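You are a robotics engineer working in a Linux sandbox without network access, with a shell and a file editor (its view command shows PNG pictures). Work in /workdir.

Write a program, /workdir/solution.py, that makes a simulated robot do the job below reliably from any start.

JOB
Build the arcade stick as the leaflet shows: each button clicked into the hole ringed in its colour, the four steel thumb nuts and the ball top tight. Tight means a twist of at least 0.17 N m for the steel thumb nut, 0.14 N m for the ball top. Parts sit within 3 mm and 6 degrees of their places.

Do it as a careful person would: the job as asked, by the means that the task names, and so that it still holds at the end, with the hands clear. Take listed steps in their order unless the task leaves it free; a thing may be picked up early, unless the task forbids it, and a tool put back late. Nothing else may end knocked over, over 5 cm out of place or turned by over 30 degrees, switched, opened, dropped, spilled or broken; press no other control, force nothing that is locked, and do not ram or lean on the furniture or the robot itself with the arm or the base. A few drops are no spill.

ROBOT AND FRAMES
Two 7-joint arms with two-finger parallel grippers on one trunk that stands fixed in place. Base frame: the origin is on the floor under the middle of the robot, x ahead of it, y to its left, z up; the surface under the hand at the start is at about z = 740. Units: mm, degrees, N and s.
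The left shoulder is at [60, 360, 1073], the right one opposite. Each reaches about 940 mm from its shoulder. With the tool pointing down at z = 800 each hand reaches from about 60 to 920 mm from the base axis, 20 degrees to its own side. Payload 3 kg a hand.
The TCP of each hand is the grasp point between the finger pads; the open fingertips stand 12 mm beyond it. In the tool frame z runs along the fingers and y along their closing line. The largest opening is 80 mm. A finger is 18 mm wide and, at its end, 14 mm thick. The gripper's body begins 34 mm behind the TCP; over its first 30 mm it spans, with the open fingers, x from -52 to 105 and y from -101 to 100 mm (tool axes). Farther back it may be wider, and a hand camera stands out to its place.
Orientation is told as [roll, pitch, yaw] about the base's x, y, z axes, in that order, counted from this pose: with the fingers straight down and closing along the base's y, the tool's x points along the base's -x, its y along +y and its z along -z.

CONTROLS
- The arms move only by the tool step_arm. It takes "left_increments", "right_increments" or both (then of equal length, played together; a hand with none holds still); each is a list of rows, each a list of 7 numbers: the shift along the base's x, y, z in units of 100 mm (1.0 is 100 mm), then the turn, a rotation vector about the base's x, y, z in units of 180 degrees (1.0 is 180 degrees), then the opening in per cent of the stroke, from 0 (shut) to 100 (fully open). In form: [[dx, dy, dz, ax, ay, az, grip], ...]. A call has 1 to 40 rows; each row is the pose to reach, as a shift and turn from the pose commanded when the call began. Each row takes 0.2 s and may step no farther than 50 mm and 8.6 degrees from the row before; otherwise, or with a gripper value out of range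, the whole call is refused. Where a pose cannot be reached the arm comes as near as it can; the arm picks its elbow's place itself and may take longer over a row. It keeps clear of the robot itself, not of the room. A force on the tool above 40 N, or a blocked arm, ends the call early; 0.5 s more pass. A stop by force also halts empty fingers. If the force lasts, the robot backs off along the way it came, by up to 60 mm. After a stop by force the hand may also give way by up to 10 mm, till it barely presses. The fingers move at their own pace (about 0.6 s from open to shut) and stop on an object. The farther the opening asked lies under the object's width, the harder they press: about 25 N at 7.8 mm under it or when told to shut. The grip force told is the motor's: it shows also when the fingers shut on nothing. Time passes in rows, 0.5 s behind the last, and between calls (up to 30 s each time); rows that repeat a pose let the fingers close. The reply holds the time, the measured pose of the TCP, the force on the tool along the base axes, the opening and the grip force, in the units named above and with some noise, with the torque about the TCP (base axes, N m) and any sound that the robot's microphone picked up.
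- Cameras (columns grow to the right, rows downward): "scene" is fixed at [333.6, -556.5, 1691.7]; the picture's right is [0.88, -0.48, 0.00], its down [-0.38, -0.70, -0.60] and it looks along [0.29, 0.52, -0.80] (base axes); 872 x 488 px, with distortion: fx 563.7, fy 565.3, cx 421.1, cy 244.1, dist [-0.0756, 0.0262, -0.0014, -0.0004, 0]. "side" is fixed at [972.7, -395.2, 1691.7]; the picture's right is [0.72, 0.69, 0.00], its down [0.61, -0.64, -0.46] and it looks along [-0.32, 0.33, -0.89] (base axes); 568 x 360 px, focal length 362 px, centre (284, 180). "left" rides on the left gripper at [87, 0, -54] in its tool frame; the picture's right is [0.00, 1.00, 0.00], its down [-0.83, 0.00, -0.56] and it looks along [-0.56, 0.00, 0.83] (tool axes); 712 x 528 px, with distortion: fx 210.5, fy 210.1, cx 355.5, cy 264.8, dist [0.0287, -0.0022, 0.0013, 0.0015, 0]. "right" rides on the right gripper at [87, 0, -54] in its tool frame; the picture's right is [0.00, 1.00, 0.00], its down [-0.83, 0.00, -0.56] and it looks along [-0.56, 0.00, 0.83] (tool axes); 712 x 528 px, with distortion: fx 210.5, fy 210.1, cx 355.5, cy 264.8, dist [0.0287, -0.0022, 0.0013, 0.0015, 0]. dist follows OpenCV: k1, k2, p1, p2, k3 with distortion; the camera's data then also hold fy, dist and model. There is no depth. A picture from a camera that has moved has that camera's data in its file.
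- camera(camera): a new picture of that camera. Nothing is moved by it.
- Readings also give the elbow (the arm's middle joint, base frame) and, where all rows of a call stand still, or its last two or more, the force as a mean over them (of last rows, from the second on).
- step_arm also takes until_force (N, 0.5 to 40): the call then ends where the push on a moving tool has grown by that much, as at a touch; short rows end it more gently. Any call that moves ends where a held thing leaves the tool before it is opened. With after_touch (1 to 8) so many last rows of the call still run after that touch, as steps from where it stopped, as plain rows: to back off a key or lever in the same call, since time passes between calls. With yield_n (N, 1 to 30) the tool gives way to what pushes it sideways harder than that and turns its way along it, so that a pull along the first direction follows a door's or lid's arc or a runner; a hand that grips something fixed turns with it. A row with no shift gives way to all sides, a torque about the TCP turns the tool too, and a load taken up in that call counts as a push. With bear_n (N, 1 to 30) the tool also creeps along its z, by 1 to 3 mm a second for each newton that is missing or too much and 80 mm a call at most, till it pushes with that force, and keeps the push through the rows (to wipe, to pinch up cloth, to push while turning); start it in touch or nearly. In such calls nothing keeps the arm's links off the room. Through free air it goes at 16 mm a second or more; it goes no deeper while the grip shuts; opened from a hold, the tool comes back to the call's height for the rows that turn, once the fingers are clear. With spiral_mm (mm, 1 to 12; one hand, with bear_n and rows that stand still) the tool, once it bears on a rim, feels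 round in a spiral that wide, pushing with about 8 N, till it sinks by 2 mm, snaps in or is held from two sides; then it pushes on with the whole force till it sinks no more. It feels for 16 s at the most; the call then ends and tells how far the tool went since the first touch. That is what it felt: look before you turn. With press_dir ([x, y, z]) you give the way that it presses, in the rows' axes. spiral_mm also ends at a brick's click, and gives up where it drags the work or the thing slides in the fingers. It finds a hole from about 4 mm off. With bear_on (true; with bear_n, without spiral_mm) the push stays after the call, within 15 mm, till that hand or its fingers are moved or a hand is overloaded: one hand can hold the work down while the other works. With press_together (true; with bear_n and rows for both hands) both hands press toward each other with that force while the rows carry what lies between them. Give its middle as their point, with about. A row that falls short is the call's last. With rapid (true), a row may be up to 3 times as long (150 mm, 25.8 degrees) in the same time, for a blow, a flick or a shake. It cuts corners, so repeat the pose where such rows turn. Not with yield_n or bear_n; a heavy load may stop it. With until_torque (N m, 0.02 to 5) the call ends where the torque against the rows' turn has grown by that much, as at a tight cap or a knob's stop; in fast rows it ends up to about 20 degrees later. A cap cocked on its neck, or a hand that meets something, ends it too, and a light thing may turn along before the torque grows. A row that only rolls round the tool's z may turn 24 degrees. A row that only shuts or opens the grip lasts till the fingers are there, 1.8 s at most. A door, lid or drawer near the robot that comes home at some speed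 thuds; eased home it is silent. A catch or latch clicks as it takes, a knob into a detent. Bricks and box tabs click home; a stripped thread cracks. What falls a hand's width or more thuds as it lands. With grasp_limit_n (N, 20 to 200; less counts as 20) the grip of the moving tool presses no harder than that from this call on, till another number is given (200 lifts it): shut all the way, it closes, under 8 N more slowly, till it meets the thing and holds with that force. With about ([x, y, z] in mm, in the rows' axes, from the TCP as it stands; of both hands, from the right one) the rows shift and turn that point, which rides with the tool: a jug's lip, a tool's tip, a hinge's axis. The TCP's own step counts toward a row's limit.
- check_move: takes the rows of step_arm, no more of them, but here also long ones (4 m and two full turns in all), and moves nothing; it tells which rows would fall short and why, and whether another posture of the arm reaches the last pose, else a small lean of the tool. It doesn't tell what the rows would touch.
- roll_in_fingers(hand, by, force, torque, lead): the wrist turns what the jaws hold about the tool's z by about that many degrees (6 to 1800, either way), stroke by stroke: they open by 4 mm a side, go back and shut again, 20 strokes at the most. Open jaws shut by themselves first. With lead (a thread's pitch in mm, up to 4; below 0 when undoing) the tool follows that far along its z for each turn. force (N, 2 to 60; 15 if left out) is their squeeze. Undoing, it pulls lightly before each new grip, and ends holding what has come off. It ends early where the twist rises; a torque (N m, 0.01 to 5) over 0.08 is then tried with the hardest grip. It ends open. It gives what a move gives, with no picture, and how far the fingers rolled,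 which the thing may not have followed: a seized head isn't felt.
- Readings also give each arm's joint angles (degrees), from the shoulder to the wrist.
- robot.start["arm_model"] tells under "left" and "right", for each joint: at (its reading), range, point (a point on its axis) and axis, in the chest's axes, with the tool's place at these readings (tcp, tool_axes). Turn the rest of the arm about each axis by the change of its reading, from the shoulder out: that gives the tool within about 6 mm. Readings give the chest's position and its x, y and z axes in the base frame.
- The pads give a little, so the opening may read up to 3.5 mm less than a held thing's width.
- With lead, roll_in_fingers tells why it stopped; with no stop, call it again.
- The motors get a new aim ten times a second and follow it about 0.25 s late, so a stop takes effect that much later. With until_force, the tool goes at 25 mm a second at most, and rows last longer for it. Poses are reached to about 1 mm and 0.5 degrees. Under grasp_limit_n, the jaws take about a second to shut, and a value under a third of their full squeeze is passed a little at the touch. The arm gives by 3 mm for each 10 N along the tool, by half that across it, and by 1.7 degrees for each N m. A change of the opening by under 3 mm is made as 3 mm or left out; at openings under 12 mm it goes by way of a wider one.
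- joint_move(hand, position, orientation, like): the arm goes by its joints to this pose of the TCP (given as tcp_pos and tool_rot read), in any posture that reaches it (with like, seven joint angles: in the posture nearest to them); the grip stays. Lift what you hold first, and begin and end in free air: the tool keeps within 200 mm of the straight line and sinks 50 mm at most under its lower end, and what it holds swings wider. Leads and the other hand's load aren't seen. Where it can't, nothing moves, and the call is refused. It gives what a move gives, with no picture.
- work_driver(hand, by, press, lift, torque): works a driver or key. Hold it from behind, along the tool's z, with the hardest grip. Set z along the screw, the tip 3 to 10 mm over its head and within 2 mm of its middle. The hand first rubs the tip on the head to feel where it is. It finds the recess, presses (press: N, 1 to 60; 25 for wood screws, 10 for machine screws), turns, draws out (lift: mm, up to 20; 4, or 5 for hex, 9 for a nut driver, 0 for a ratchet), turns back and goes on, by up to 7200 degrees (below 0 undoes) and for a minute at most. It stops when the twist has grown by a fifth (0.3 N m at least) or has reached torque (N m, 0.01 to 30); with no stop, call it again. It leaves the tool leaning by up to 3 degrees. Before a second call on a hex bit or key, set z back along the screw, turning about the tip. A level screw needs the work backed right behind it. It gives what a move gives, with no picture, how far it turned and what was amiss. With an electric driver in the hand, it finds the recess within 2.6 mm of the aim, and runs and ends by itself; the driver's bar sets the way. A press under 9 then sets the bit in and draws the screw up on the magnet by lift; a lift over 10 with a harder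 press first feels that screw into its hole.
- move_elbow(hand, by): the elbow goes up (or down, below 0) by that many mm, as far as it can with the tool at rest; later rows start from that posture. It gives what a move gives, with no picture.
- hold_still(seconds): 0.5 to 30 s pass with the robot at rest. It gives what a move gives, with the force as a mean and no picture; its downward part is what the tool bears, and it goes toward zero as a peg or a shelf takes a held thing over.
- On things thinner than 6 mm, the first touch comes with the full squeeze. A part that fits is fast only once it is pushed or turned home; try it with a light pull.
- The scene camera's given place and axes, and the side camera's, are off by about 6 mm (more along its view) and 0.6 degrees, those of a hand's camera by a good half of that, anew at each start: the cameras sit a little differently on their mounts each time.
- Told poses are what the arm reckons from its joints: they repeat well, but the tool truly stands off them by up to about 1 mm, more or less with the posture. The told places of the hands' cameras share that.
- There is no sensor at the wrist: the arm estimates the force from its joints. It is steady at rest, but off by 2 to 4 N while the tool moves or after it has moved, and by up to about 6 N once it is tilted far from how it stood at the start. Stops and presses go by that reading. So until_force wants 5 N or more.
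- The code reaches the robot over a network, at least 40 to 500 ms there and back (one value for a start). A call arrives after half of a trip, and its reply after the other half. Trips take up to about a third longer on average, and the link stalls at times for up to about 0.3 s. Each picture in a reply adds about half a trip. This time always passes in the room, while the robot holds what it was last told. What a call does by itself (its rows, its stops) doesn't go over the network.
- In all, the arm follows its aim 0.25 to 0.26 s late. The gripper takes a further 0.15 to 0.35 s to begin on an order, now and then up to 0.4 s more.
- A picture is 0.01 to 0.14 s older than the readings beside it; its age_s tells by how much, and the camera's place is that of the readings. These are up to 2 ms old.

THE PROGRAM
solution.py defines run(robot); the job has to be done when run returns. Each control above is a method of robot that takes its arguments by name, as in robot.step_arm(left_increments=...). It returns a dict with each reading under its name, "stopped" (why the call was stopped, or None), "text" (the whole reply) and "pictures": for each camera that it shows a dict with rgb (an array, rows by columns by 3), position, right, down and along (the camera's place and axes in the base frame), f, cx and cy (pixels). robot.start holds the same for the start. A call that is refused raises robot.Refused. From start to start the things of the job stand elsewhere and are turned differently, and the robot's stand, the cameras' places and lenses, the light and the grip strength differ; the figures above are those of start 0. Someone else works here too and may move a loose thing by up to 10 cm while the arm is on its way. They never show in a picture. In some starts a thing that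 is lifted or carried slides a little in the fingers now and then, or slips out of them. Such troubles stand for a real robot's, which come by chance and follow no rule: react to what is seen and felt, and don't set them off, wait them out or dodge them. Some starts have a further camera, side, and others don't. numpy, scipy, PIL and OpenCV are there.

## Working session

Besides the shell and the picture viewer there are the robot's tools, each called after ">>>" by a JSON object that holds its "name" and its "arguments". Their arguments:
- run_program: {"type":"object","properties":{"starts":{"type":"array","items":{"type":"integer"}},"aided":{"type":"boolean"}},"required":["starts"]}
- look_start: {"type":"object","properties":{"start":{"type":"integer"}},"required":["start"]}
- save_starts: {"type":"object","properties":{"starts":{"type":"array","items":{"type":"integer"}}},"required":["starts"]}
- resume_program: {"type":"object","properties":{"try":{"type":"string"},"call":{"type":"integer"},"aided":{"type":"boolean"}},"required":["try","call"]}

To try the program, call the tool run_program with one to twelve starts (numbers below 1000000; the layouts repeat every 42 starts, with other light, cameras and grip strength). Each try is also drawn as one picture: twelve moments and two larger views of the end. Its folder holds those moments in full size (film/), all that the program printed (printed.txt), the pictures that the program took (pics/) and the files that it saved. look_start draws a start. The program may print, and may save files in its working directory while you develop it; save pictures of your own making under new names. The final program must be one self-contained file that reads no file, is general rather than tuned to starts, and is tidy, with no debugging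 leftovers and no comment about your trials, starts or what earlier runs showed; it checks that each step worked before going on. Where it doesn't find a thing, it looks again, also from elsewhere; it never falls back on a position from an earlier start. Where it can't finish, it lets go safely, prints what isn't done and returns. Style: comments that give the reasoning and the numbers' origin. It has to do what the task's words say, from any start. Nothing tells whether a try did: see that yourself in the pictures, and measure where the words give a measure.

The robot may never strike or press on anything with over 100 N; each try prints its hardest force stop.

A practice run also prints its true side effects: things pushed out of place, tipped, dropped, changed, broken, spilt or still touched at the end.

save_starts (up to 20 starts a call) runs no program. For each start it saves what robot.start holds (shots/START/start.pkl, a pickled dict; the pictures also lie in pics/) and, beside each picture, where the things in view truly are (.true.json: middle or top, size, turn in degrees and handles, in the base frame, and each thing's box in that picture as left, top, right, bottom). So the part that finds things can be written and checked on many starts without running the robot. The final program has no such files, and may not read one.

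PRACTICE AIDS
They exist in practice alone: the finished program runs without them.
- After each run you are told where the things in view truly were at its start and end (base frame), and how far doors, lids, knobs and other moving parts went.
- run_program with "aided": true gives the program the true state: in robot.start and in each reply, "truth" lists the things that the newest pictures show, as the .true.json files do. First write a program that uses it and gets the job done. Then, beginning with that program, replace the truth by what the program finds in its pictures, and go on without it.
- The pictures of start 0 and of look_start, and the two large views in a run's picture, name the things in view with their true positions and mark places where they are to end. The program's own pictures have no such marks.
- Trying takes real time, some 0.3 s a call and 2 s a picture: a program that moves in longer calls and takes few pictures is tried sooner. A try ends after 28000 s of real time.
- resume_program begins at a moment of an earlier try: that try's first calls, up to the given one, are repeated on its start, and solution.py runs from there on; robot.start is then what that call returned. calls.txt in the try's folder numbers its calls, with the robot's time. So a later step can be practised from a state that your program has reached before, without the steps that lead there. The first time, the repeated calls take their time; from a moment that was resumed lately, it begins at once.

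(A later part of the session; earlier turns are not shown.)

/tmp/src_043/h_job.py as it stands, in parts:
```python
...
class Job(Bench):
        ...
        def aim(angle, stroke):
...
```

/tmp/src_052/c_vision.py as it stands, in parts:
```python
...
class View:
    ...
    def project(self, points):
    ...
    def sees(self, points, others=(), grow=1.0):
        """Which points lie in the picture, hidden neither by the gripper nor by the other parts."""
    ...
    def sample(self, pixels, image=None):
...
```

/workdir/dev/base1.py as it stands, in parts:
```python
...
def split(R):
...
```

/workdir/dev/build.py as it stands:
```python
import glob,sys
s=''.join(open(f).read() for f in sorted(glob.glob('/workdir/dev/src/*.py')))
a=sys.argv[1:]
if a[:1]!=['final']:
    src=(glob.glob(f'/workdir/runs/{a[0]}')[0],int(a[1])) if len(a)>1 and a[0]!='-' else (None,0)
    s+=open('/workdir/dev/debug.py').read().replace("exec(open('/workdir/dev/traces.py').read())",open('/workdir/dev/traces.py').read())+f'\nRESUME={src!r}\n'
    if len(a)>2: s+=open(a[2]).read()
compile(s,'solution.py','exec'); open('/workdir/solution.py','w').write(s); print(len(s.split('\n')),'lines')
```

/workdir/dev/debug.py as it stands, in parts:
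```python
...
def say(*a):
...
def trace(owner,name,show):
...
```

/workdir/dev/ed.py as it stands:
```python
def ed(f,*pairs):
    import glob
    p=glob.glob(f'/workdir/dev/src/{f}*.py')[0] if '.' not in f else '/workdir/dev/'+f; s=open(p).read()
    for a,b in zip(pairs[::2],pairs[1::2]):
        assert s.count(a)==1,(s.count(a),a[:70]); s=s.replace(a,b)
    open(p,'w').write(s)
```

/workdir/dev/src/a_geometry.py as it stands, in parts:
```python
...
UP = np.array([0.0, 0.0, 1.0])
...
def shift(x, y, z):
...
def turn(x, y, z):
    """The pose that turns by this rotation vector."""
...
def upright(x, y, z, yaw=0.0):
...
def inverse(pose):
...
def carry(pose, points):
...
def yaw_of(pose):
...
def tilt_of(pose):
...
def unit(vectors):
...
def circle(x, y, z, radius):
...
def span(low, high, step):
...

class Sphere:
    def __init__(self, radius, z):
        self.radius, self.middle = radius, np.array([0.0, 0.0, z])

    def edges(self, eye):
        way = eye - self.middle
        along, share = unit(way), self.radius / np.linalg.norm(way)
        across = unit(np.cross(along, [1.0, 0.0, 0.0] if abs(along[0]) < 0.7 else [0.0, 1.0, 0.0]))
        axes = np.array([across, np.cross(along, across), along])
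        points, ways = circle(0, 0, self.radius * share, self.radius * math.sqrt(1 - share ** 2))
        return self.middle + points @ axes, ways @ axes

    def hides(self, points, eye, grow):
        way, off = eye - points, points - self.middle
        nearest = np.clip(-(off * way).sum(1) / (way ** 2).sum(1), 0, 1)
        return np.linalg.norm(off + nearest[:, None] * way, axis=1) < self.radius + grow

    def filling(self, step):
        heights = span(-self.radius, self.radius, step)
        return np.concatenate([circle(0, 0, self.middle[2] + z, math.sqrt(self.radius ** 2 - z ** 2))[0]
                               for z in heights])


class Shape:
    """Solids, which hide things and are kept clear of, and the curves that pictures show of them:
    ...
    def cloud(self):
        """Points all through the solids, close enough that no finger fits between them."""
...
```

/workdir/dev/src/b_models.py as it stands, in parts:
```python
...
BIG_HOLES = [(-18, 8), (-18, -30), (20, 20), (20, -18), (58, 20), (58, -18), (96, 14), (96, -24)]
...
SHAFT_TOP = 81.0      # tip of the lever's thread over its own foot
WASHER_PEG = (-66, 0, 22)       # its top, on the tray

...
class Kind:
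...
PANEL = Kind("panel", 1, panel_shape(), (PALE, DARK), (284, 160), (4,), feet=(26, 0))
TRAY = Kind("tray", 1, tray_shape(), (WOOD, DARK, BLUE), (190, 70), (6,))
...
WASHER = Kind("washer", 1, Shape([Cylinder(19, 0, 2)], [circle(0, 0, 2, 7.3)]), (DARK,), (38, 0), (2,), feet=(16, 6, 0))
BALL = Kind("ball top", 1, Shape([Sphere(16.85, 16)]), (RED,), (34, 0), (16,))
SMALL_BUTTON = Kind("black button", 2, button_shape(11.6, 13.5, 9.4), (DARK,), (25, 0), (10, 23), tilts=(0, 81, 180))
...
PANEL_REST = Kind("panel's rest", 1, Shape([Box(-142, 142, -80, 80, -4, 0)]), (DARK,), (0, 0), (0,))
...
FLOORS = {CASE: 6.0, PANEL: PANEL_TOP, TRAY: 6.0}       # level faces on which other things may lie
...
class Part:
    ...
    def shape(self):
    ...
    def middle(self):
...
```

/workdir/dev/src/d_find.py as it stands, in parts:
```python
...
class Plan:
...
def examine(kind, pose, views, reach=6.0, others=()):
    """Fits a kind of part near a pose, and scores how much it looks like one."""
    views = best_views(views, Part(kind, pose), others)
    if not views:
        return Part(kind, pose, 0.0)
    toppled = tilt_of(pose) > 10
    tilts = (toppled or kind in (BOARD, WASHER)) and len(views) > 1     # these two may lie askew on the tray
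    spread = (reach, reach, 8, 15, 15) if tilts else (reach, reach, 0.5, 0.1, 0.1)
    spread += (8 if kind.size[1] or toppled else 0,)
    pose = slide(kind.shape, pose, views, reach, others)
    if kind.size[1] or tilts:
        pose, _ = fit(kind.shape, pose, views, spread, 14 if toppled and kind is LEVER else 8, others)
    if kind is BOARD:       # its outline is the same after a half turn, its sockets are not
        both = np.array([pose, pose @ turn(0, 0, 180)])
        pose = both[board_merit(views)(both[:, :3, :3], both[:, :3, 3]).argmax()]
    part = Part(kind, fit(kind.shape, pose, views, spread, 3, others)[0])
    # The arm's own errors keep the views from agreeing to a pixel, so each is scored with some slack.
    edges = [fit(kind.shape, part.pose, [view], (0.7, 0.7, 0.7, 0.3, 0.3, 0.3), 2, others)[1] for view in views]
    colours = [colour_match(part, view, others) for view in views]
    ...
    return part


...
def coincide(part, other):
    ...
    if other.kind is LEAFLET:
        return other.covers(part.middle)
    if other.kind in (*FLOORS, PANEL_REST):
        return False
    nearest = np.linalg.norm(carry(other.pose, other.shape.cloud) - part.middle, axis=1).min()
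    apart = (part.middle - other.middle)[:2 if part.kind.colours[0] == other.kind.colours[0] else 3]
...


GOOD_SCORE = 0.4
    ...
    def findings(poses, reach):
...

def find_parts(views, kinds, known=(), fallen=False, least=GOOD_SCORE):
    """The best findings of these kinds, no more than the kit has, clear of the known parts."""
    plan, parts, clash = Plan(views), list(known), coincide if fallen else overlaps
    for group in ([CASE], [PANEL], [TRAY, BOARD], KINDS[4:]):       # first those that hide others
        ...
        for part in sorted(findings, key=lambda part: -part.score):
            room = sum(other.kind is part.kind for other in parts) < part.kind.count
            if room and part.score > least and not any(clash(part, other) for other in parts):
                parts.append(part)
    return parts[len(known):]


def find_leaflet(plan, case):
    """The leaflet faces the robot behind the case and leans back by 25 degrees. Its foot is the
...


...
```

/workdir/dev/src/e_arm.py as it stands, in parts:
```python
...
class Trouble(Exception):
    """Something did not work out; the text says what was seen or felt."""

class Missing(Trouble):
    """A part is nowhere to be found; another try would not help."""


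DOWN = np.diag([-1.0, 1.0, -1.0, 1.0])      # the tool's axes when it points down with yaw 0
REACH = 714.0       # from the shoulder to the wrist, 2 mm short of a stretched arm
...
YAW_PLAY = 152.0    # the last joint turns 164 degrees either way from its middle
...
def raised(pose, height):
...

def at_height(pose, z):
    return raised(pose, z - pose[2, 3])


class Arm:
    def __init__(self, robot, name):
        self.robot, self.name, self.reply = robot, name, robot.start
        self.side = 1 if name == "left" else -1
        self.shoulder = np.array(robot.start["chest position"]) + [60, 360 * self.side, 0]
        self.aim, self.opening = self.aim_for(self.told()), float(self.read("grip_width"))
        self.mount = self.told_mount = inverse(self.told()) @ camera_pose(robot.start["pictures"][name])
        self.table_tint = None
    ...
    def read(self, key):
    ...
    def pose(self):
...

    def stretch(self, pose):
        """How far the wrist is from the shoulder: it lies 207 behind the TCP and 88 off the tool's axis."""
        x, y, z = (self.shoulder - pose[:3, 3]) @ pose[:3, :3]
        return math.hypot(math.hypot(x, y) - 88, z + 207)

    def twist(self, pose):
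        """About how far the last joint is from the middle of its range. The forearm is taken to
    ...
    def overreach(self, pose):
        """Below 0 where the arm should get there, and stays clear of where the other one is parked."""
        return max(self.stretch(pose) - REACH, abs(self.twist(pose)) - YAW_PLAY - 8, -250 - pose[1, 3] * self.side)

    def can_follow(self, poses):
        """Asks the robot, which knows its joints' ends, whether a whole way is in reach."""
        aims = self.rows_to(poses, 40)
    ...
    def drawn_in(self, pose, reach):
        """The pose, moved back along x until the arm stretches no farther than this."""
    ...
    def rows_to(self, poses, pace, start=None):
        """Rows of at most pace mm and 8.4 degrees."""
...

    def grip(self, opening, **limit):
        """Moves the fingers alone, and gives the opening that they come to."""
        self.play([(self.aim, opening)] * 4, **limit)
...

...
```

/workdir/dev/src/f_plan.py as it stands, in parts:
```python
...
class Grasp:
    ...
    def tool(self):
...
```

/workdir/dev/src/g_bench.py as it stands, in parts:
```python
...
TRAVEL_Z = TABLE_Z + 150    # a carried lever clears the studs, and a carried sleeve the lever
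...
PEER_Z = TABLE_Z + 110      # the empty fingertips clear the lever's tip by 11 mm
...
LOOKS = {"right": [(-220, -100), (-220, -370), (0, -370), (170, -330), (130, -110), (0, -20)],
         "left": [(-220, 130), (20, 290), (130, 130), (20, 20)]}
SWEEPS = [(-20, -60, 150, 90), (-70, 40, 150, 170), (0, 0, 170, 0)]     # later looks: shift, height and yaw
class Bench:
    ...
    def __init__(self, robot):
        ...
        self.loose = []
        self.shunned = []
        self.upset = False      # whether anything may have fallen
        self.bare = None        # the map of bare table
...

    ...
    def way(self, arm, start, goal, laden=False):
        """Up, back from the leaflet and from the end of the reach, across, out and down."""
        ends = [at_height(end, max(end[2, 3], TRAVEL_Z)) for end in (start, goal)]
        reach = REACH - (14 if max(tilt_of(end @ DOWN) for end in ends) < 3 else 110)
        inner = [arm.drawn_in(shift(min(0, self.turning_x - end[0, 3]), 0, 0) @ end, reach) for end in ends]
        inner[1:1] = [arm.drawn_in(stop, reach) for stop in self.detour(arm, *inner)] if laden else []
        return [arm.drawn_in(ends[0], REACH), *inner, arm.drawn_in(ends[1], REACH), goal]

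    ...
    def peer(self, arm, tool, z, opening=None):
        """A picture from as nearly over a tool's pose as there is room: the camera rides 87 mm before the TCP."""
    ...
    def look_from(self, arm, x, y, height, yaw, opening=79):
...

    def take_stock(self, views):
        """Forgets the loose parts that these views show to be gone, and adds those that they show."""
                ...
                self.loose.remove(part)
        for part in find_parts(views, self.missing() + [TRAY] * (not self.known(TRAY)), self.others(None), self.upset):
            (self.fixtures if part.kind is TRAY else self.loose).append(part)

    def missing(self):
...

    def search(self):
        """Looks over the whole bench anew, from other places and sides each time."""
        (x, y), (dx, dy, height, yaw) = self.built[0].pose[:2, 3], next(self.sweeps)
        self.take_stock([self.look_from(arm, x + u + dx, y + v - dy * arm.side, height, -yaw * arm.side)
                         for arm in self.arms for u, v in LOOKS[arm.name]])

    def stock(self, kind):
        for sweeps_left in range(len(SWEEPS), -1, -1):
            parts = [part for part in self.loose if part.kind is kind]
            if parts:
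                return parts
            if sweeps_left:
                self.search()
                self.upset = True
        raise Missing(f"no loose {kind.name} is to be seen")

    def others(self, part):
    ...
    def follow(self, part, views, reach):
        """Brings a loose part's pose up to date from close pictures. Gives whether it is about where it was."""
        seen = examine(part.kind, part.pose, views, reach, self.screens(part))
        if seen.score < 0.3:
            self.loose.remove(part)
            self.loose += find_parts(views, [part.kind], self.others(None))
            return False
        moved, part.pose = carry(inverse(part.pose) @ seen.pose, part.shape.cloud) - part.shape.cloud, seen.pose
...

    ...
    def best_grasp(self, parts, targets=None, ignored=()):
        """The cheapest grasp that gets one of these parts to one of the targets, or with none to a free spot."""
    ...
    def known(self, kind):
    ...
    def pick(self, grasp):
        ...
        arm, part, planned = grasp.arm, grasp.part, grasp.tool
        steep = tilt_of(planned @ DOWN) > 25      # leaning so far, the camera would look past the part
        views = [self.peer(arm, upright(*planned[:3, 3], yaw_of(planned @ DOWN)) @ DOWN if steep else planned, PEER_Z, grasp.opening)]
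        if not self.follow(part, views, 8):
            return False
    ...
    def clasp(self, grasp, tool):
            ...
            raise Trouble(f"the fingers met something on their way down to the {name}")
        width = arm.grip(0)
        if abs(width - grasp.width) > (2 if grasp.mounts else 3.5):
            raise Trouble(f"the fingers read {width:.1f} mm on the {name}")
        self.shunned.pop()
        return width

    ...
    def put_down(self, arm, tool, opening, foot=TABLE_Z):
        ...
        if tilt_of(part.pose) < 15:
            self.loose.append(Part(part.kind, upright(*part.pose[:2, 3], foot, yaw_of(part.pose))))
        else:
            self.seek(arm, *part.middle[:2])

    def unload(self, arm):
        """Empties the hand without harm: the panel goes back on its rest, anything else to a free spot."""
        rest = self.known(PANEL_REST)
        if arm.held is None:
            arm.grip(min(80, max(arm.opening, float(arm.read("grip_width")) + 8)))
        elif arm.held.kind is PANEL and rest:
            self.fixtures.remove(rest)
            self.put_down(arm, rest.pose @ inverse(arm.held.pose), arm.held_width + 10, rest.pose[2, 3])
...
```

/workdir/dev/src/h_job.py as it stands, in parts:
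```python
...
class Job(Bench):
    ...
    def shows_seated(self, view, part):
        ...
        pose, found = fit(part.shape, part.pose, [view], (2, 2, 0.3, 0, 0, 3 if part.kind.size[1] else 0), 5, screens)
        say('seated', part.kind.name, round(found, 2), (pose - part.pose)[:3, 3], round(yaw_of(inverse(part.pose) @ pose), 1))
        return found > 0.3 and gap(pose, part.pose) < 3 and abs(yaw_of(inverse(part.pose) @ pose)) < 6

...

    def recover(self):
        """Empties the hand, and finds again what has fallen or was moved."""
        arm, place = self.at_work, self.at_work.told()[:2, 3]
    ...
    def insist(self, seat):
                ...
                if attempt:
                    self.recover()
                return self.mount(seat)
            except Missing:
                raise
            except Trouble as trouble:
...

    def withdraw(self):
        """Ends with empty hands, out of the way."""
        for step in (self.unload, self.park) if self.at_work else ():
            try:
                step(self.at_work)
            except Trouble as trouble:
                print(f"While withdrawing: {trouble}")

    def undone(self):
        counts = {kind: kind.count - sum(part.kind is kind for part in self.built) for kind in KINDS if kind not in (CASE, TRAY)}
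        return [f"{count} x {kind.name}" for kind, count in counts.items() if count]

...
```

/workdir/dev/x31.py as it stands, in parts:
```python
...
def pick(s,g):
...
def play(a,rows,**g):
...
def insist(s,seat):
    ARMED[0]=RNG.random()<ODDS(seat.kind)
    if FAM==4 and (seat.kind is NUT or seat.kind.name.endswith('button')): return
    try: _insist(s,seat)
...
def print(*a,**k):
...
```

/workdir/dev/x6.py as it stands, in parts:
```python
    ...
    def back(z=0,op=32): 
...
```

```bash
cd /workdir/dev; cat > e1.py <<'E'
from ed import ed
ed('e',
'''class Missing(Trouble):
    """A part is nowhere to be found; another try would not help."""
''','''class Impasse(Trouble):
    """Another try would not help."""
''',
'''def at_height(pose, z):
    return raised(pose, z - pose[2, 3])
''','''def at_height(pose, z):
    return raised(pose, z - pose[2, 3])


def is_steep(tool):
    return tilt_of(tool @ DOWN) > 25


def straightened(tool):
    return upright(*tool[:3, 3], yaw_of(tool @ DOWN)) @ DOWN
''',
'''    def stretch(self, pose):
        """How far the wrist is from the shoulder: it lies 207 behind the TCP and 88 off the tool's axis."""
        x, y, z = (self.shoulder - pose[:3, 3]) @ pose[:3, :3]
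        return math.hypot(math.hypot(x, y) - 88, z + 207)
''','''    def to_shoulder(self, pose):
        """From the wrist, across the tool and back along it. The wrist lies 207 behind the TCP and 88 off its axis."""
        x, y, z = (self.shoulder - pose[:3, 3]) @ pose[:3, :3]
        return math.hypot(x, y) - 88, -z - 207

    def stretch(self, pose):
        return math.hypot(*self.to_shoulder(pose))

    def bend(self, pose):
        """The sixth joint's reading with the elbow up, from the triangle of upper arm (326) and forearm (393)."""
        (across, back), far = self.to_shoulder(pose), min(max(self.stretch(pose), 70), REACH)
        return 78 - math.degrees(math.acos((393 ** 2 + far ** 2 - 326 ** 2) / (2 * 393 * far)) + math.atan2(back, across))
''',
'''        """Below 0 where the arm should get there, and stays clear of where the other one is parked."""
        return max(self.stretch(pose) - REACH, abs(self.twist(pose)) - YAW_PLAY - 8, -250 - pose[1, 3] * self.side)
''','''        """Below 0 where the arm should get there, and stays clear of where the other one is parked.
        A tool that leans outward straightens the wrist, which then runs into its ends."""
        return max(self.stretch(pose) - REACH, abs(self.twist(pose)) - YAW_PLAY - 8, -250 - pose[1, 3] * self.side,
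                   min(tilt_of(pose @ DOWN) - 3, 10 - self.bend(pose)))
''',
'''    def grip(self, opening, **limit):
''','''    def rise(self, z):
        """Goes straight up by feel. Gives False where something holds it back."""
        aims = self.rows_to([self.drawn_in(at_height(self.pose, z), REACH)], 5) if z > self.aim[2] else []
        return "force" not in (self.play([(aim, self.opening) for aim in aims], until_force=15) or "")

    def grip(self, opening, **limit):
''')
ed('g',
'''        reach = REACH - (14 if max(tilt_of(end @ DOWN) for end in ends) < 3 else 110)
        inner = [arm.drawn_in(shift(min(0, self.turning_x - end[0, 3]), 0, 0) @ end, reach) for end in ends]
''','''        inner = [straightened(end) if is_steep(end) else end for end in ends]
        reach = REACH - (14 if max(tilt_of(end @ DOWN) for end in inner) < 3 else 110)
        inner = [arm.drawn_in(shift(min(0, self.turning_x - end[0, 3]), 0, 0) @ end, reach) for end in inner]
''',
'''        """Up, back from the leaflet and from the end of the reach, across, out and down."""
''','''        """Up, back from the leaflet and from the end of the reach, across with the hand about upright, out and down."""
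''',
'''        steep = tilt_of(planned @ DOWN) > 25      # leaning so far, the camera would look past the part
        views = [self.peer(arm, upright(*planned[:3, 3], yaw_of(planned @ DOWN)) @ DOWN if steep else planned, PEER_Z, grasp.opening)]
''','''        views = [self.peer(arm, straightened(planned) if is_steep(planned) else planned, PEER_Z, grasp.opening)]
''',
'''        raise Missing(f"no loose''','''        raise Impasse(f"no loose''',
'''        self.shunned = []
''','''        self.shunned = []       # tool poses at which a grasp has failed
        self.ghosts = []        # findings where the fingers shut on nothing
''',
'''    def take_stock(self, views):''','''    def take_stock(self, views, least=GOOD_SCORE):''',
'''        for part in find_parts(views, self.missing() + [TRAY] * (not self.known(TRAY)), self.others(None), self.upset):
''','''        kinds = self.missing() + [TRAY] * (not self.known(TRAY))
        for part in find_parts(views, kinds, self.others(None), self.upset, self.ghosts, least):
''',
'''    def search(self):
''','''    def search(self, least=GOOD_SCORE):
''',
'''                         for arm in self.arms for u, v in LOOKS[arm.name]])

    def stock(self, kind):
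        for sweeps_left in range(len(SWEEPS), -1, -1):
            parts = [part for part in self.loose if part.kind is kind]
            if parts:
                return parts
            if sweeps_left:
                self.search()
                self.upset = True
''','''                         for arm in self.arms for u, v in LOOKS[arm.name]], least)

    def stock(self, kind):
        """The loose parts of a kind. While there is none it searches, and is content with poorer findings."""
        for least in (GOOD_SCORE, 0.32, 0.26, None):
            parts = [part for part in self.loose if part.kind is kind]
            if parts:
                return parts
            if least:
                self.search(least)
                self.upset = True
''',
'''        if seen.score < 0.3:
            self.loose.remove(part)
            self.loose += find_parts(views, [part.kind], self.others(None))
''','''        if seen.score < min(0.3, 0.55 * part.score):
            self.loose.remove(part)
            self.loose += find_parts(views, [part.kind], self.others(None), ghosts=self.ghosts)
''',
'''        width = arm.grip(0)
        if abs''','''        width = arm.grip(0)
        if width < 1:
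            self.loose.remove(grasp.part)
            self.ghosts.append(grasp.part)
        if abs''',
'''    def unload(self, arm):
        """Empties the hand without harm: the panel goes back on its rest, anything else to a free spot."""
        rest = self.known(PANEL_REST)
        if arm.held is None:
            arm.grip(min(80, max(arm.opening, float(arm.read("grip_width")) + 8)))
        elif arm.held.kind is PANEL and rest:
''','''    def back_out(self, arm):
        """Rises over everything before it goes anywhere: what it holds may be on the shaft. Where that is caught, it lets go."""
        for _ in range(2):
            if arm.held is None:
                arm.grip(min(80, max(arm.opening, float(arm.read("grip_width")) + 8)))
            if arm.rise(TRAVEL_Z):
                return
            arm.held = None
        raise Impasse(f"the {arm.name} hand is caught")

    def unload(self, arm):
        """Empties the hand without harm: the panel goes back on its rest, anything else to a free spot."""
        self.back_out(arm)
        rest = self.known(PANEL_REST)
        if arm.held is None:
            return
        if arm.held.kind is PANEL and rest:
''')
ed('h','except Missing:','except Impasse:',
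'''        say('seated', part.kind.name, round(found, 2), (pose - part.pose)[:3, 3], round(yaw_of(inverse(part.pose) @ pose), 1))
''','',
'''

    def withdraw(self):
        """Ends with empty hands, out of the way."""
        for step in (self.unload, self.park) if self.at_work else ():
            try:
                step(self.at_work)
            except Trouble as trouble:
                print(f"While withdrawing: {trouble}")
''','''
    def withdraw(self):
        """Ends with empty hands, out of the way."""
        for step in (self.unload, self.park) if self.at_work else ():
            try:
                step(self.at_work)
            except Trouble as trouble:
                print(f"While withdrawing: {trouble}")
                if isinstance(trouble, Impasse):
                    return
''')
ed('d',
'''def find_parts(views, kinds, known=(), fallen=False, least=GOOD_SCORE):
    """The best findings of these kinds, no more than the kit has, clear of the known parts."""
''','''def resembles(part, other):
    return part.kind is other.kind and np.linalg.norm(part.middle - other.middle) < 10 and tilt_of(inverse(other.pose) @ part.pose) < 40


def find_parts(views, kinds, known=(), fallen=False, ghosts=(), least=GOOD_SCORE):
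    """The best findings of these kinds, no more than the kit has, clear of the known parts and unlike the ghosts."""
''',
'''            room = sum(other.kind is part.kind for other in parts) < part.kind.count
            if room and part.score > least and not any(clash(part, other) for other in parts):
''','''            wanted = part.score > least and sum(other.kind is part.kind for other in parts) < part.kind.count
            if wanted and not any(clash(part, other) for other in parts) and not any(resembles(part, ghost) for ghost in ghosts):
''',
'''    if other.kind in (*FLOORS, PANEL_REST):
        return False
''','''    if other.kind is PANEL and part.kind is WASHER:     # a dark hole in its ring looks much like it
        return np.linalg.norm(carry(inverse(other.pose), part.middle)[:2] - BIG_HOLES, axis=1).min() < 6
    if other.kind in (*FLOORS, PANEL_REST):
        return False
''')
E
PYTHONPATH=. python3 e1.py; grep -n "Missing" -r src x31.py lib.py | head; python3 build.py - 0 x31.py
```

```text
2149 lines
```

```bash
cd /workdir/dev; cat > e2.py <<'E'
from ed import ed
ed('d','''        for part in sorted(findings, key=lambda part: -part.score):
            wanted = part.score > least and sum(other.kind is part.kind for other in parts) < part.kind.count
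            if wanted and not any(clash(part, other) for other in parts) and not any(resembles(part, ghost) for ghost in ghosts):
''','''        for part in findings:
            part.score *= 0.6 ** sum(resembles(part, ghost) for ghost in ghosts)
        for part in sorted(findings, key=lambda part: -part.score):
            wanted = sum(other.kind is part.kind for other in parts) < part.kind.count
            if wanted and part.score > least and not any(clash(part, other) for other in parts):
''','''clear of the known parts and unlike the ghosts."""''','''clear of the known parts.
    ghosts: earlier findings where the fingers shut on nothing."""''')
E
PYTHONPATH=. python3 e2.py
python3 - <<'E'
import glob,re
N=[];B=[]
for f in sorted(glob.glob('/workdir/runs/05[0-8]*/trace.txt')+glob.glob('/workdir/runs/04[5-9]*/trace.txt')):
    L=open(f).read().split('\n'); kind=None
    for i,l in enumerate(L):
        if 'best_grasp' in l: kind=l.split()[3]
        if 'start_thread' in l and 'TROUBLE' not in l:
            m=re.search(r'\[([^\]]*)\] F\[([^\]]*)\]',l); z=float(m.group(1).split()[2]); F=float(m.group(2).split()[2])
            out=next((x for x in L[i:] if ' mount ' in x),'')
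            (B if kind=='ball' else N).append((z,F,'ok' if 'mount ok' in out else out[-25:]))
print(sorted(B)); N.sort(); print(len(N),N[:3],N[-14:]); print([n for n in N if n[2]!='ok'])
E
```

```text
[(5.35, 4.7, 'ok'), (5.36, 2.1, 'ok'), (5.55, 5.2, 'ok'), (6.73, 3.5, 'ok'), (6.76, 6.3, 'ok'), (6.8, 4.3, 'ok'), (7.08, 5.3, 'ok'), (7.19, 7.1, 'ok'), (7.62, 5.7, 'p has come off its thread'), (8.83, 10.4, 'p has come off its thread'), (9.22, 11.4, 'p has come off its thread'), (9.57, 11.8, 'p has come off its thread')]
54 [(5.2, 0.8, 'ok'), (5.25, 3.8, 'ok'), (5.25, 4.7, 'ok')] [(6.32, 8.1, 'ok'), (6.45, 3.9, 'ok'), (6.53, -1.0, 'ok'), (6.56, 4.7, 'ok'), (6.61, -1.1, 'ok'), (6.64, 5.0, 'ok'), (6.69, 7.2, 'ok'), (6.83, 5.2, 'ok'), (6.89, 3.3, 'ok'), (6.91, 9.4, 'ok'), (7.15, 10.9, 'ok'), (7.29, -0.3, 'ok'), (7.49, 10.4, 't has come off its thread'), (7.6, 4.7, '')]
[(5.86, 8.1, ' a row can; nothing moved'), (7.49, 10.4, 't has come off its thread'), (7.6, 4.7, '')]
```

```bash
cd /workdir/dev; cat > e3.py <<'E'
from ed import ed
ed('a','''class Sphere:
    def __init__''','''class Sphere:
    """A ball with its middle at height z, and a flat at 0."""

    def __init__''',
'''        heights = span(-self.radius, self.radius, step)
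''','''        heights = span(-self.middle[2], self.radius, step)
''')
ed('b','''BALL = Kind("ball top", 1, Shape([Sphere(16.85, 16)])''','''BALL = Kind("ball top", 1, Shape([Sphere(16.85, BALL_MIDDLE)])''',
'''WASHER_PEG =''','''BALL_MIDDLE = 16.0
WASHER_PEG =''')
ed('d','''    toppled = tilt_of(pose) > 10
''','''    toppled = tilt_of(pose) > 10 and kind is not BALL
''',
'''def find_leaflet(''','''def rolled(ball, yaw, tilt):
    """The pose of the ball with its middle where it is, and its flat turned this far from straight down."""
    return upright(*carry(ball.pose, BALL_MIDDLE * UP), yaw) @ turn(tilt, 0, 0) @ shift(0, 0, -BALL_MIDDLE)


def find_hole(ball, views):
    """The ball's pose with its hole, 6 mm wide, where the views show a spot darker than all round it; or None."""
    poses = np.array([rolled(ball, yaw, tilt) for tilt in span(48, 180, 4)
                      for yaw in np.linspace(0, 360, 1 + int(90 * math.sin(math.radians(tilt))), endpoint=False)])
    rings = np.array([[carry(pose, circle(0, 0, 0, radius)[0]) for radius in (1.4, 4.6)] for pose in poses])
    merits, weights = [], []
    for view in views:
        inner, outer = view.sample(view.project(rings))[..., 0].transpose(1, 0, 2)
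        facing = np.sum(unit(poses[:, :3, 3] - view.eye) * poses[:, :3, 2], axis=1)
        merits.append(1 - inner.mean(1) / (np.percentile(outer, 20, axis=1) + 1))
        weights.append(np.maximum(facing - 0.3, 0) * view.sees(poses[:, :3, 3]))
    merit = np.sum(np.multiply(merits, weights), axis=0) / (np.sum(weights, axis=0) + 0.1)
    say('hole', round(merit.max(), 2), round(tilt_of(poses[merit.argmax()])), poses[merit.argmax(), :3, 2], carry(ball.pose, BALL_MIDDLE * UP))
    return poses[merit.argmax()] if merit.max() > 0.15 else None


def find_leaflet(''')
ed('g','''yaw_of(part.pose))))
        else:
''','''yaw_of(part.pose))))
        elif part.kind is BALL:
            self.loose.append(part)
        else:
''')
ed('h','''    def recover(self):
''','''    def stand_ball(self):
        """A ball that has rolled may have its hole anywhere. It is turned between picking and putting down till it
        stands on its flat. While no hole is seen that is somewhere underneath, and any quarter turn brings it out."""
        sighted = False
        for _ in range(8):
            ball = self.stock(BALL)[0]
            if sighted and tilt_of(ball.pose) < 1:
                return
            ball.pose = ball.pose if sighted else rolled(ball, 0, 90)
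            grasp = self.best_grasp([ball])
            if grasp and self.pick(grasp):
                self.put_down(grasp.arm, grasp.target @ grasp.hold, grasp.opening)
                ball, arm = self.loose[-1], grasp.arm
                views = [self.look_from(arm, *ball.middle[:2], 62, yaw * arm.side, 46) for yaw in (45, -45, -135, -225)]
                sighted &= self.follow(ball, views, 8)
                pose = find_hole(ball, views)
                if pose is not None:
                    ball.pose, sighted = pose, True
            else:
                sighted = False
        raise Trouble("it can't be stood on its flat")

    def recover(self):
''','''                    self.recover()
''','''                    self.recover()
                    if seat.kind is BALL:
                        self.stand_ball()
''')
ed('x31.py','''FAM==4 and (''','''FAM in (4,5) and (''')
E
PYTHONPATH=. python3 e3.py; python3 build.py - 0 x31.py; python3 - <<'E'
import sys; sys.path.insert(0,'/workdir/dev')
from lib import *
print(BALL.shape.steady, BALL.shape.cloud.mean(0), len(BALL.shape.cloud))
E
python3 -c "print([(s,s%42) for s in (4001,4002,4003,4004,3001,3002,3003,3004,5005,5011,5047,5053)])"
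```

```text
2202 lines
13.391930399882341 [-0.    0.   16.28] 297
[(4001, 11), (4002, 12), (4003, 13), (4004, 14), (3001, 19), (3002, 20), (3003, 21), (3004, 22), (5005, 7), (5011, 13), (5047, 7), (5053, 13)]
```

>>> {"name": "run_program", "arguments": {"starts": [4001,4002,5005,5011], "aided": true}}

```text
start 4001: the program ran to its end; ended at 359 s after 169 calls; force stops 0; side effects: none; picture: runs/059_start4001/film.png
truly, at the start (base frame, mm): lever unit middle [763.0, 154.0, 780.0], turned -83.0 degrees; encoder board middle [745.0, 0.0, 761.0], turned -90.0 degrees; shaft sleeve middle [701.0, 4.0, 757.0], turned 135.0 degrees; dust washer middle [745.0, -111.0, 757.0], turned -90.0 degrees; control panel middle [689.0, 301.0, 768.0], turned -8.0 degrees; steel thumb nut middle [447.0, -221.0, 746.0], turned -69.0 degrees; steel thumb nut middle [723.0, -178.0, 746.0], turned 56.0 degrees; steel thumb nut middle [409.0, -355.0, 746.0], turned 27.0 degrees; steel thumb nut middle [668.0, -271.0, 746.0], turned -8.0 degrees; red arcade button middle [864.0, -309.0, 755.0], turned -110.0 degrees; yellow arcade button middle [648.0, -179.0, 755.0], turned 27.0 degrees; blue arcade button middle [658.0, -378.0, 755.0], turned 33.0 degrees; white arcade button middle [802.0, -281.0, 755.0], turned 81.0 degrees; blue arcade button middle [738.0, -356.0, 755.0], turned 133.0 degrees; white arcade button middle [571.0, -172.0, 755.0], turned -60.0 degrees; red arcade button middle [490.0, -394.0, 755.0], turned -72.0 degrees
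truly, at the end (base frame, mm): lever unit middle [591.0, 77.0, 786.0], turned -90.0 degrees; encoder board middle [590.0, -45.0, 760.0], turned -91.0 degrees; shaft sleeve middle [636.0, -6.0, 763.0], turned -133.0 degrees; dust washer middle [745.0, -111.0, 757.0], turned -90.0 degrees; control panel middle [595.0, 0.0, 788.0], turned -90.0 degrees; steel thumb nut middle [447.0, -221.0, 746.0], turned -69.0 degrees; steel thumb nut middle [723.0, -178.0, 746.0], turned 56.0 degrees; steel thumb nut middle [409.0, -355.0, 746.0], turned 27.0 degrees; steel thumb nut middle [668.0, -271.0, 746.0], turned -8.0 degrees; red arcade button middle [864.0, -309.0, 755.0], turned -110.0 degrees; yellow arcade button middle [648.0, -179.0, 755.0], turned 27.0 degrees; blue arcade button middle [658.0, -378.0, 755.0], turned 33.0 degrees; white arcade button middle [802.0, -281.0, 755.0], turned 81.0 degrees; blue arcade button middle [738.0, -356.0, 755.0], turned 133.0 degrees; white arcade button middle [571.0, -172.0, 755.0], turned -60.0 degrees; red arcade button middle [490.0, -394.0, 755.0], turned -72.0 degrees
e 292, in vstack
    return _nx.concatenate(arrs, 0, dtype=dtype, casting=casting)
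           ~~~~~~~~~~~~~~~^
calls 170 real 268 cpu 104

start 4002: the program ran to its end; ended at 1134 s after 450 calls; force stops 0; side effects: none; picture: runs/059_start4002/film.png
truly, at the start (base frame, mm): lever unit middle [751.0, 247.0, 780.0], turned -63.0 degrees; encoder board middle [724.0, -104.0, 746.0], turned -97.0 degrees; shaft sleeve middle [897.0, -195.0, 757.0], turned -34.0 degrees; dust washer middle [734.0, 6.0, 757.0], turned -93.0 degrees; control panel middle [567.0, 404.0, 768.0], turned -4.0 degrees; steel thumb nut middle [676.0, -90.0, 746.0], turned 77.0 degrees; steel thumb nut middle [609.0, -61.0, 746.0], turned -3.0 degrees; steel thumb nut middle [690.0, -246.0, 746.0], turned 60.0 degrees; steel thumb nut middle [600.0, -272.0, 746.0], turned 159.0 degrees; red arcade button middle [512.0, -272.0, 755.0], turned 168.0 degrees; yellow arcade button middle [447.0, 140.0, 755.0], turned 168.0 degrees; blue arcade button middle [441.0, -14.0, 755.0], turned -149.0 degrees; white arcade button middle [500.0, -85.0, 755.0], turned 118.0 degrees; blue arcade button middle [540.0, -218.0, 755.0], turned -98.0 degrees; white arcade button middle [852.0, -285.0, 755.0], turned -10.0 degrees; red arcade button middle [746.0, -243.0, 755.0], turned -109.0 degrees
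truly, at the end (base frame, mm): lever unit middle [590.0, 177.0, 786.0], turned -90.0 degrees; encoder board middle [590.0, 56.0, 760.0], turned -90.0 degrees; shaft sleeve middle [591.0, 177.0, 801.0], turned 116.0 degrees; dust washer middle [590.0, 177.0, 791.0], turned -125.0 degrees; control panel middle [595.0, 100.0, 788.0], turned -90.0 degrees; steel thumb nut middle [676.0, -90.0, 746.0], turned 77.0 degrees; steel thumb nut middle [609.0, -61.0, 746.0], turned -3.0 degrees; steel thumb nut middle [690.0, -246.0, 746.0], turned 60.0 degrees; steel thumb nut middle [600.0, -272.0, 746.0], turned 159.0 degrees; red arcade button middle [512.0, -272.0, 755.0], turned 168.0 degrees; yellow arcade button middle [410.0, 131.0, 755.0], turned 145.0 degrees; blue arcade button middle [441.0, -14.0, 755.0], turned -149.0 degrees; white arcade button middle [500.0, -85.0, 755.0], turned 118.0 degrees; blue arcade button middle [540.0, -218.0, 755.0], turned -98.0 degrees; white arcade button middle [852.0, -285.0, 755.0], turned -10.0 degrees; red arcade button middle [746.0, -243.0, 755.0], turned -109.0 degrees
ball top: the ball top has come off its thread
ball top: it can't be stood on its flat
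ball top: it can't be stood on its flat
ball top: it can't be stood on its flat
ball top: it can't be stood on its flat
FAILED ball top the ball top could not be set in
calls 451 real 926 cpu 509

start 5005: the program ran to its end; ended at 1391 s after 685 calls; force stops 7, the hardest at 40 N; side effects: as rest tipped; as panel is still touched; picture: runs/059_start5005/film.png
truly, at the start (base frame, mm): lever unit middle [751.0, 30.0, 780.0], turned -176.0 degrees; encoder board middle [744.0, -266.0, 762.0], turned -88.0 degrees; shaft sleeve middle [776.0, -420.0, 757.0], turned 64.0 degrees; dust washer middle [734.0, -231.0, 758.0], turned -90.0 degrees; control panel middle [625.0, 170.0, 768.0], turned 0.0 degrees; steel thumb nut middle [539.0, -391.0, 746.0], turned 18.0 degrees; steel thumb nut middle [551.0, -264.0, 746.0], turned 164.0 degrees; steel thumb nut middle [800.0, -376.0, 746.0], turned 65.0 degrees; steel thumb nut middle [878.0, -429.0, 746.0], turned 42.0 degrees; red arcade button middle [586.0, -317.0, 755.0], turned -41.0 degrees; yellow arcade button middle [567.0, -505.0, 755.0], turned -57.0 degrees; blue arcade button middle [434.0, -373.0, 755.0], turned 139.0 degrees; white arcade button middle [362.0, -443.0, 755.0], turned 13.0 degrees; blue arcade button middle [382.0, -143.0, 755.0], turned 16.0 degrees; white arcade button middle [803.0, -493.0, 755.0], turned 84.0 degrees; red arcade button middle [452.0, -203.0, 755.0], turned -11.0 degrees
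truly, at the end (base frame, mm): lever unit middle [590.0, -23.0, 786.0], turned 90.0 degrees; encoder board middle [616.0, -178.0, 754.0], turned -66.0 degrees; shaft sleeve middle [776.0, -420.0, 757.0], turned 64.0 degrees; dust washer middle [612.0, -139.0, 761.0], turned -72.0 degrees; control panel middle [334.0, 564.0, 1071.0], turned -59.0 degrees; steel thumb nut middle [539.0, -391.0, 746.0], turned 18.0 degrees; steel thumb nut middle [551.0, -264.0, 746.0], turned 164.0 degrees; steel thumb nut middle [800.0, -376.0, 746.0], turned 65.0 degrees; steel thumb nut middle [878.0, -429.0, 746.0], turned 42.0 degrees; red arcade button middle [586.0, -317.0, 755.0], turned -41.0 degrees; yellow arcade button middle [567.0, -505.0, 755.0], turned -57.0 degrees; blue arcade button middle [434.0, -373.0, 755.0], turned 139.0 degrees; white arcade button middle [362.0, -443.0, 755.0], turned 13.0 degrees; blue arcade button middle [382.0, -143.0, 755.0], turned 16.0 degrees; white arcade button middle [803.0, -493.0, 755.0], turned 84.0 degrees; red arcade button middle [452.0, -203.0, 755.0], turned -11.0 degrees
board: the fingers met something on their way down to the board
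board: the fingers met something on their way down to the board
board: the board has slipped out of the fingers
board: the board has slipped out of the fingers
board: the board has slipped out of the fingers
FAILED board no loose board is to be seen
panel: the panel does not go in
panel: the panel does not go in
panel: the panel has shifted in the fingers
panel: the left arm was stopped on its way: stopped in row 1 (left hand): the force on the tool passed its lim
Stopped: the left hand is caught.
calls 686 real 1513 cpu 937

start 5011: the program ran to its end; ended at 162 s after 68 calls; force stops 0; side effects: none; picture: runs/059_start5011/film.png
truly, at the start (base frame, mm): lever unit middle [762.0, 237.0, 780.0], turned -71.0 degrees; encoder board middle [739.0, -128.0, 764.0], turned -70.0 degrees; shaft sleeve middle [706.0, 104.0, 757.0], turned -16.0 degrees; dust washer middle [741.0, -87.0, 758.0], turned -88.0 degrees; control panel middle [541.0, 315.0, 768.0], turned -9.0 degrees; steel thumb nut middle [754.0, -264.0, 746.0], turned -120.0 degrees; steel thumb nut middle [551.0, -256.0, 746.0], turned -104.0 degrees; steel thumb nut middle [552.0, -204.0, 746.0], turned 139.0 degrees; steel thumb nut middle [610.0, -200.0, 746.0], turned -90.0 degrees; red arcade button middle [467.0, 119.0, 755.0], turned -37.0 degrees; yellow arcade button middle [579.0, -150.0, 755.0], turned -32.0 degrees; blue arcade button middle [439.0, -16.0, 755.0], turned 47.0 degrees; white arcade button middle [699.0, -205.0, 755.0], turned 87.0 degrees; blue arcade button middle [368.0, -237.0, 755.0], turned -124.0 degrees; white arcade button middle [461.0, -242.0, 755.0], turned -66.0 degrees; red arcade button middle [451.0, -94.0, 755.0], turned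 -43.0 degrees
truly, at the end (base frame, mm): lever unit middle [762.0, 237.0, 780.0], turned -71.0 degrees; encoder board middle [528.0, -151.0, 764.0], turned -100.0 degrees; shaft sleeve middle [706.0, 104.0, 757.0], turned -16.0 degrees; dust washer middle [551.0, -112.0, 758.0], turned -107.0 degrees; control panel middle [541.0, 315.0, 768.0], turned -9.0 degrees; steel thumb nut middle [754.0, -264.0, 746.0], turned -120.0 degrees; steel thumb nut middle [551.0, -256.0, 746.0], turned -104.0 degrees; steel thumb nut middle [552.0, -204.0, 746.0], turned 139.0 degrees; steel thumb nut middle [610.0, -200.0, 746.0], turned -90.0 degrees; red arcade button middle [450.0, 131.0, 755.0], turned -22.0 degrees; yellow arcade button middle [598.0, -160.0, 755.0], turned -28.0 degrees; blue arcade button middle [377.0, 18.0, 755.0], turned 68.0 degrees; white arcade button middle [699.0, -205.0, 755.0], turned 87.0 degrees; blue arcade button middle [368.0, -237.0, 755.0], turned -124.0 degrees; white arcade button middle [461.0, -242.0, 755.0], turned -66.0 degrees; red arcade button middle [451.0, -94.0, 755.0], turned -43.0 degrees
board: the board has slipped out of the fingers
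e 292, in vstack
    return _nx.concatenate(arrs, 0, dtype=dtype, casting=casting)
           ~~~~~~~~~~~~~~~^
calls 69 real 164 cpu 77
```

```bash
cd /workdir/dev; tail -22 /workdir/runs/059_start4001/trace.txt | cut -c1-170; echo; cut -c1-200 /workdir/runs/059_start5011/trace.txt | head -24;  echo; cut -c1-170 /workdir/runs/059_start5005/trace.txt | grep -v take_stock | head -60
```

```text
  File "solution.py", line 2107, in g
    try: r=f(*a,**k)
           ~^^^^^^^^
  File "solution.py", line 1565, in take_stock
    for part in find_parts(views, kinds, self.others(None), self.upset, self.ghosts, least):
                ~~~~~~~~~~^^^^^^^^^^^^^^^^^^^^^^^^^^^^^^^^^^^^^^^^^^^^^^^^^^^^^^^^^^^^^^^^^
  File "solution.py", line 891, in find_parts
    findings += find_fallen(kind, plan, parts, screens)
                ~~~~~~~~~~~^^^^^^^^^^^^^^^^^^^^^^^^^^^^
  File "solution.py", line 873, in find_fallen
    slanted = findings(turned_about(left[0], plan.views, known, screens), 1.2)
                       ~~~~~~~~~~~~^^^^^^^^^^^^^^^^^^^^^^^^^^^^^^^^^^^^^
  File "solution.py", line 835, in turned_about
    fits.append(fit(kind.shape, pose, views, (6, 6, 6, 15, 15, 15), kind.size[0] / 4, screens))
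                ~~~^^^^^^^^^^^^^^^^^^^^^^^^^^^^^^^^^^^^^^^^^^^^^^^^^^^^^^^^^^^^^^^^^^^^^^^^^^^
  File "solution.py", line 574, in fit
    rows = np.vstack([edge_rows(shape, pose, view, width, pose[:3, 3], others) for view in views])
    return _nx.concatenate(arrs, 0, dtype=dtype, casting=casting)
           ~~~~~~~~~~~~~~~^^^^^^^^^^^^^^^^^^^^^^^^^^^^^^^^^^^^^^^
ValueError: need at least one array to concatenate


44 78s take_stock panel 542,315 0.81; board 740,-129 0.73; ball t 634,-256 0.99; sleeve 707,104 0.83; thumb  611,-200 0.78; yellow 579,-150 0.77; blue b 440,-16 0.77; red bu 451,-94 0.76; yellow 463,-
44 78s survey case (595.2,50.2,740.2) y-90.0 t0.1 mounts [ 84.23   1.66 -53.72][ 0.01 -0.15  0.24] [ 87.34  -1.21 -52.99][-0.08 -0.43 -0.4 ]
47 115s best_grasp board mounting=True right cost 2.7 w6.3 at (726.4,-127.6,773.7) y110.3 t4.6 to (577.8,10.2,769.1) y90.0 t0.1
49 120s follow (739.4,-129.5,758.7) y-69.6 t4.6 0.73 True
51 124s follow (739.5,-129.6,758.6) y-69.7 t4.3 0.83 True
53 128s touch left -0.0 (726.2,-128.6,773.5) y110.3 t4.1 F[ 1.3  0.1 -0.3]  
55 130s fit_held [  4.14 -12.65  14.93] [  -0.54   -0.33 -179.78] 0.84 w6.1 f37.5
56 134s pick ok
58 139s STOP step_arm stopped in row 15 (right hand): the held thing left the tool; the commanded pose is now the measured one
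58 139s mount TROUBLE the board has slipped out of the fingers
68 161s Traceback (most recent call last):
  File "solution.py", line 2144, in run
    try: _run(TAPE)
         ~~~~^^^^^^
  File "solution.py", line 2055, in run
    job.build()
    ~~~~~~~~~^^
  File "solution.py", line 2025, in build
    self.insist(Seat(BOARD, (45, -5, 14), 6, yaws=(0,)))
    ~~~~~~~~~~~^^^^^^^^^^^^^^^^^^^^^^^^^^^^^^^^^^^^^^^^^
  File "solution.py", line 2191, in insist
    try: _insist(s,seat)
         ~~~~~~~^^^^^^^^
  File "solution.py", line 2013, in insist

44 70s survey case (595.3,-99.7,740.3) y-90.0 t0.2 mounts [ 82.01  -0.1  -51.68][ 0.06  0.06 -0.14] [ 84.97   1.16 -53.95][ 0.04  0.05 -0.32]
47 106s best_grasp board mounting=True right cost 6.7 w6.3 at (731.9,-258.8,767.6) y91.1 t5.1 to (577.8,-139.7,769.5) y90.0 t0.2
49 112s follow (745.1,-264.9,753.2) y-89.1 t5.1 0.75 True
51 115s follow (745.7,-265.2,750.9) y-89.9 t8.9 0.72 True
55 121s touch left 5.5 (732.9,-256.8,770.2) y90.2 t8.8 F[-0.2  0.6  0.8] stop 
55 121s pick TROUBLE the fingers met something on their way down to the board
55 121s mount TROUBLE the fingers met something on their way down to the board
65 143s recover done
66 143s best_grasp board mounting=True right cost 10.4 w6.3 at (733.0,-258.0,764.8) y90.1 t8.9 to (577.8,-139.7,769.5) y90.0 t0.2
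68 147s lift_elbow [   5.   35.    4.   96.   -3.   49. -139.]
70 150s follow (748.0,-266.1,750.9) y-89.3 t8.9 0.67 True
72 153s follow (748.4,-266.4,748.7) y-89.5 t12.9 0.64 True
76 159s touch left 8.8 (734.3,-256.7,770.0) y90.5 t13.1 F[ 0.8  0.2 -0.6] stop 
76 159s pick TROUBLE the fingers met something on their way down to the board
76 159s mount TROUBLE the fingers met something on their way down to the board
86 181s recover done
87 181s can_follow NO right hand would fall short: row 13, 14, 15, 16, 17, 18, 19, 20, 21, 22 (row 13: joint 7 at its end (1 is at the shoulde
88 181s can_follow NO right hand would fall short: row 13, 14, 15, 16, 17, 18, 19, 20, 21, 22 (row 13: joint 7 at its end (1 is at the shoulde
91 188s best_grasp board mounting=True right cost 11.5 w6.3 at (734.7,-259.4,763.0) y-89.1 t4.6 to (577.8,-140.9,770.8) y-90.0 t9.9
93 193s follow (752.0,-267.0,748.6) y-89.0 t12.9 0.64 True
95 196s follow (751.4,-266.0,753.9) y-88.9 t7.3 0.67 False
95 196s pick ok
95 196s best_grasp board mounting=True none
96 196s can_follow NO right hand would fall short: row 13, 14, 15, 16, 17, 18, 19, 20, 21, 22, 23, 24 (row 13: joint 7 at its end (1 is at the
97 196s can_follow NO right hand would fall short: row 13, 14, 15, 16, 17, 18, 19, 20, 21, 22, 23 (row 13: joint 7 at its end (1 is at the sho
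100 214s best_grasp board mounting=False right cost 6.4 w46.6 at (750.1,-288.9,767.3) y133.6 t7.7 to (354.0,-17.6,758.5) y102.7 t11.2
102 218s follow (751.2,-265.5,753.8) y-88.2 t7.3 0.76 True
104 221s follow (751.0,-265.6,753.6) y-87.5 t6.0 0.75 True
107 226s touch left 0.8 (748.5,-288.2,768.3) y133.6 t7.6 F[-0.1 -0.7  2.8]  
110 231s pick ok
112 235s STOP step_arm stopped in row 7 (right hand): the held thing left the tool; the commanded pose is now the measured one
112 235s put_down TROUBLE the board has slipped out of the fingers
112 235s mount TROUBLE the board has slipped out of the fingers
144 311s search done
144 311s recover done
146 333s best_grasp board mounting=True right cost 1.1 w43.2 at (699.7,-291.5,781.4) y-9.6 t4.9 to (575.8,-144.7,769.5) y-0.0 t0.2
148 337s follow (714.7,-295.7,766.2) y-101.4 t4.9 0.44 True
150 340s follow (714.7,-295.7,766.3) y-101.4 t4.9 0.44 True
152 344s touch left 0.6 (700.9,-291.7,782.2) y-11.2 t5.0 F[1.6 0.2 1.9]  
154 346s fit_held [-14.68  -0.    15.7 ] [-0.15  0.34 90.23] 0.36 w43.2 f22.2
154 346s pick ok
156 350s STOP step_arm stopped in row 10 (right hand): the held thing left the tool; the commanded pose is now the measured one
156 350s mount TROUBLE the board has slipped out of the fingers
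188 427s search done
188 427s recover done
190 462s best_grasp board mounting=True right cost 6.2 w43.2 at (701.0,-137.5,784.9) y4.1 t6.5 to (578.2,-144.7,771.8) y-0.0 t20.1
192 468s follow (719.9,-137.0,774.8) y-85.7 t26.5 0.54 True
194 470s follow (719.9,-137.0,774.8) y-85.7 t26.4 0.54 True
197 475s touch left 1.8 (702.6,-138.4,786.9) y4.2 t6.8 F[ 0.7 -1.   4.4]  
199 477s fit_held [-16.45   0.    11.27] [-15.89 -15.6   89.03] 0.29 w43.2 f23.2
200 480s pick ok
202 483s STOP step_arm stopped in row 7 (right hand): the held thing left the tool; the commanded pose is now the measured one
202 483s mount TROUBLE the board has slipped out of the fingers
214 535s lift_elbow [  -8.   31.   30.  108.  -21.   46. -117.]
235 564s search done
235 564s recover done
257 626s search trace error TypeError('<lambda>() takes 2 positional arguments but 3 were given')
261 667s lift_elbow [  68.  -12.  -38.  161.  -15.   28. -127.]
264 672s lift_elbow [ -10.  -18.   -3.  171.   -2.   28. -179.]
281 696s search trace error TypeError('<lambda>() takes 2 positional arguments but 3 were given')
```

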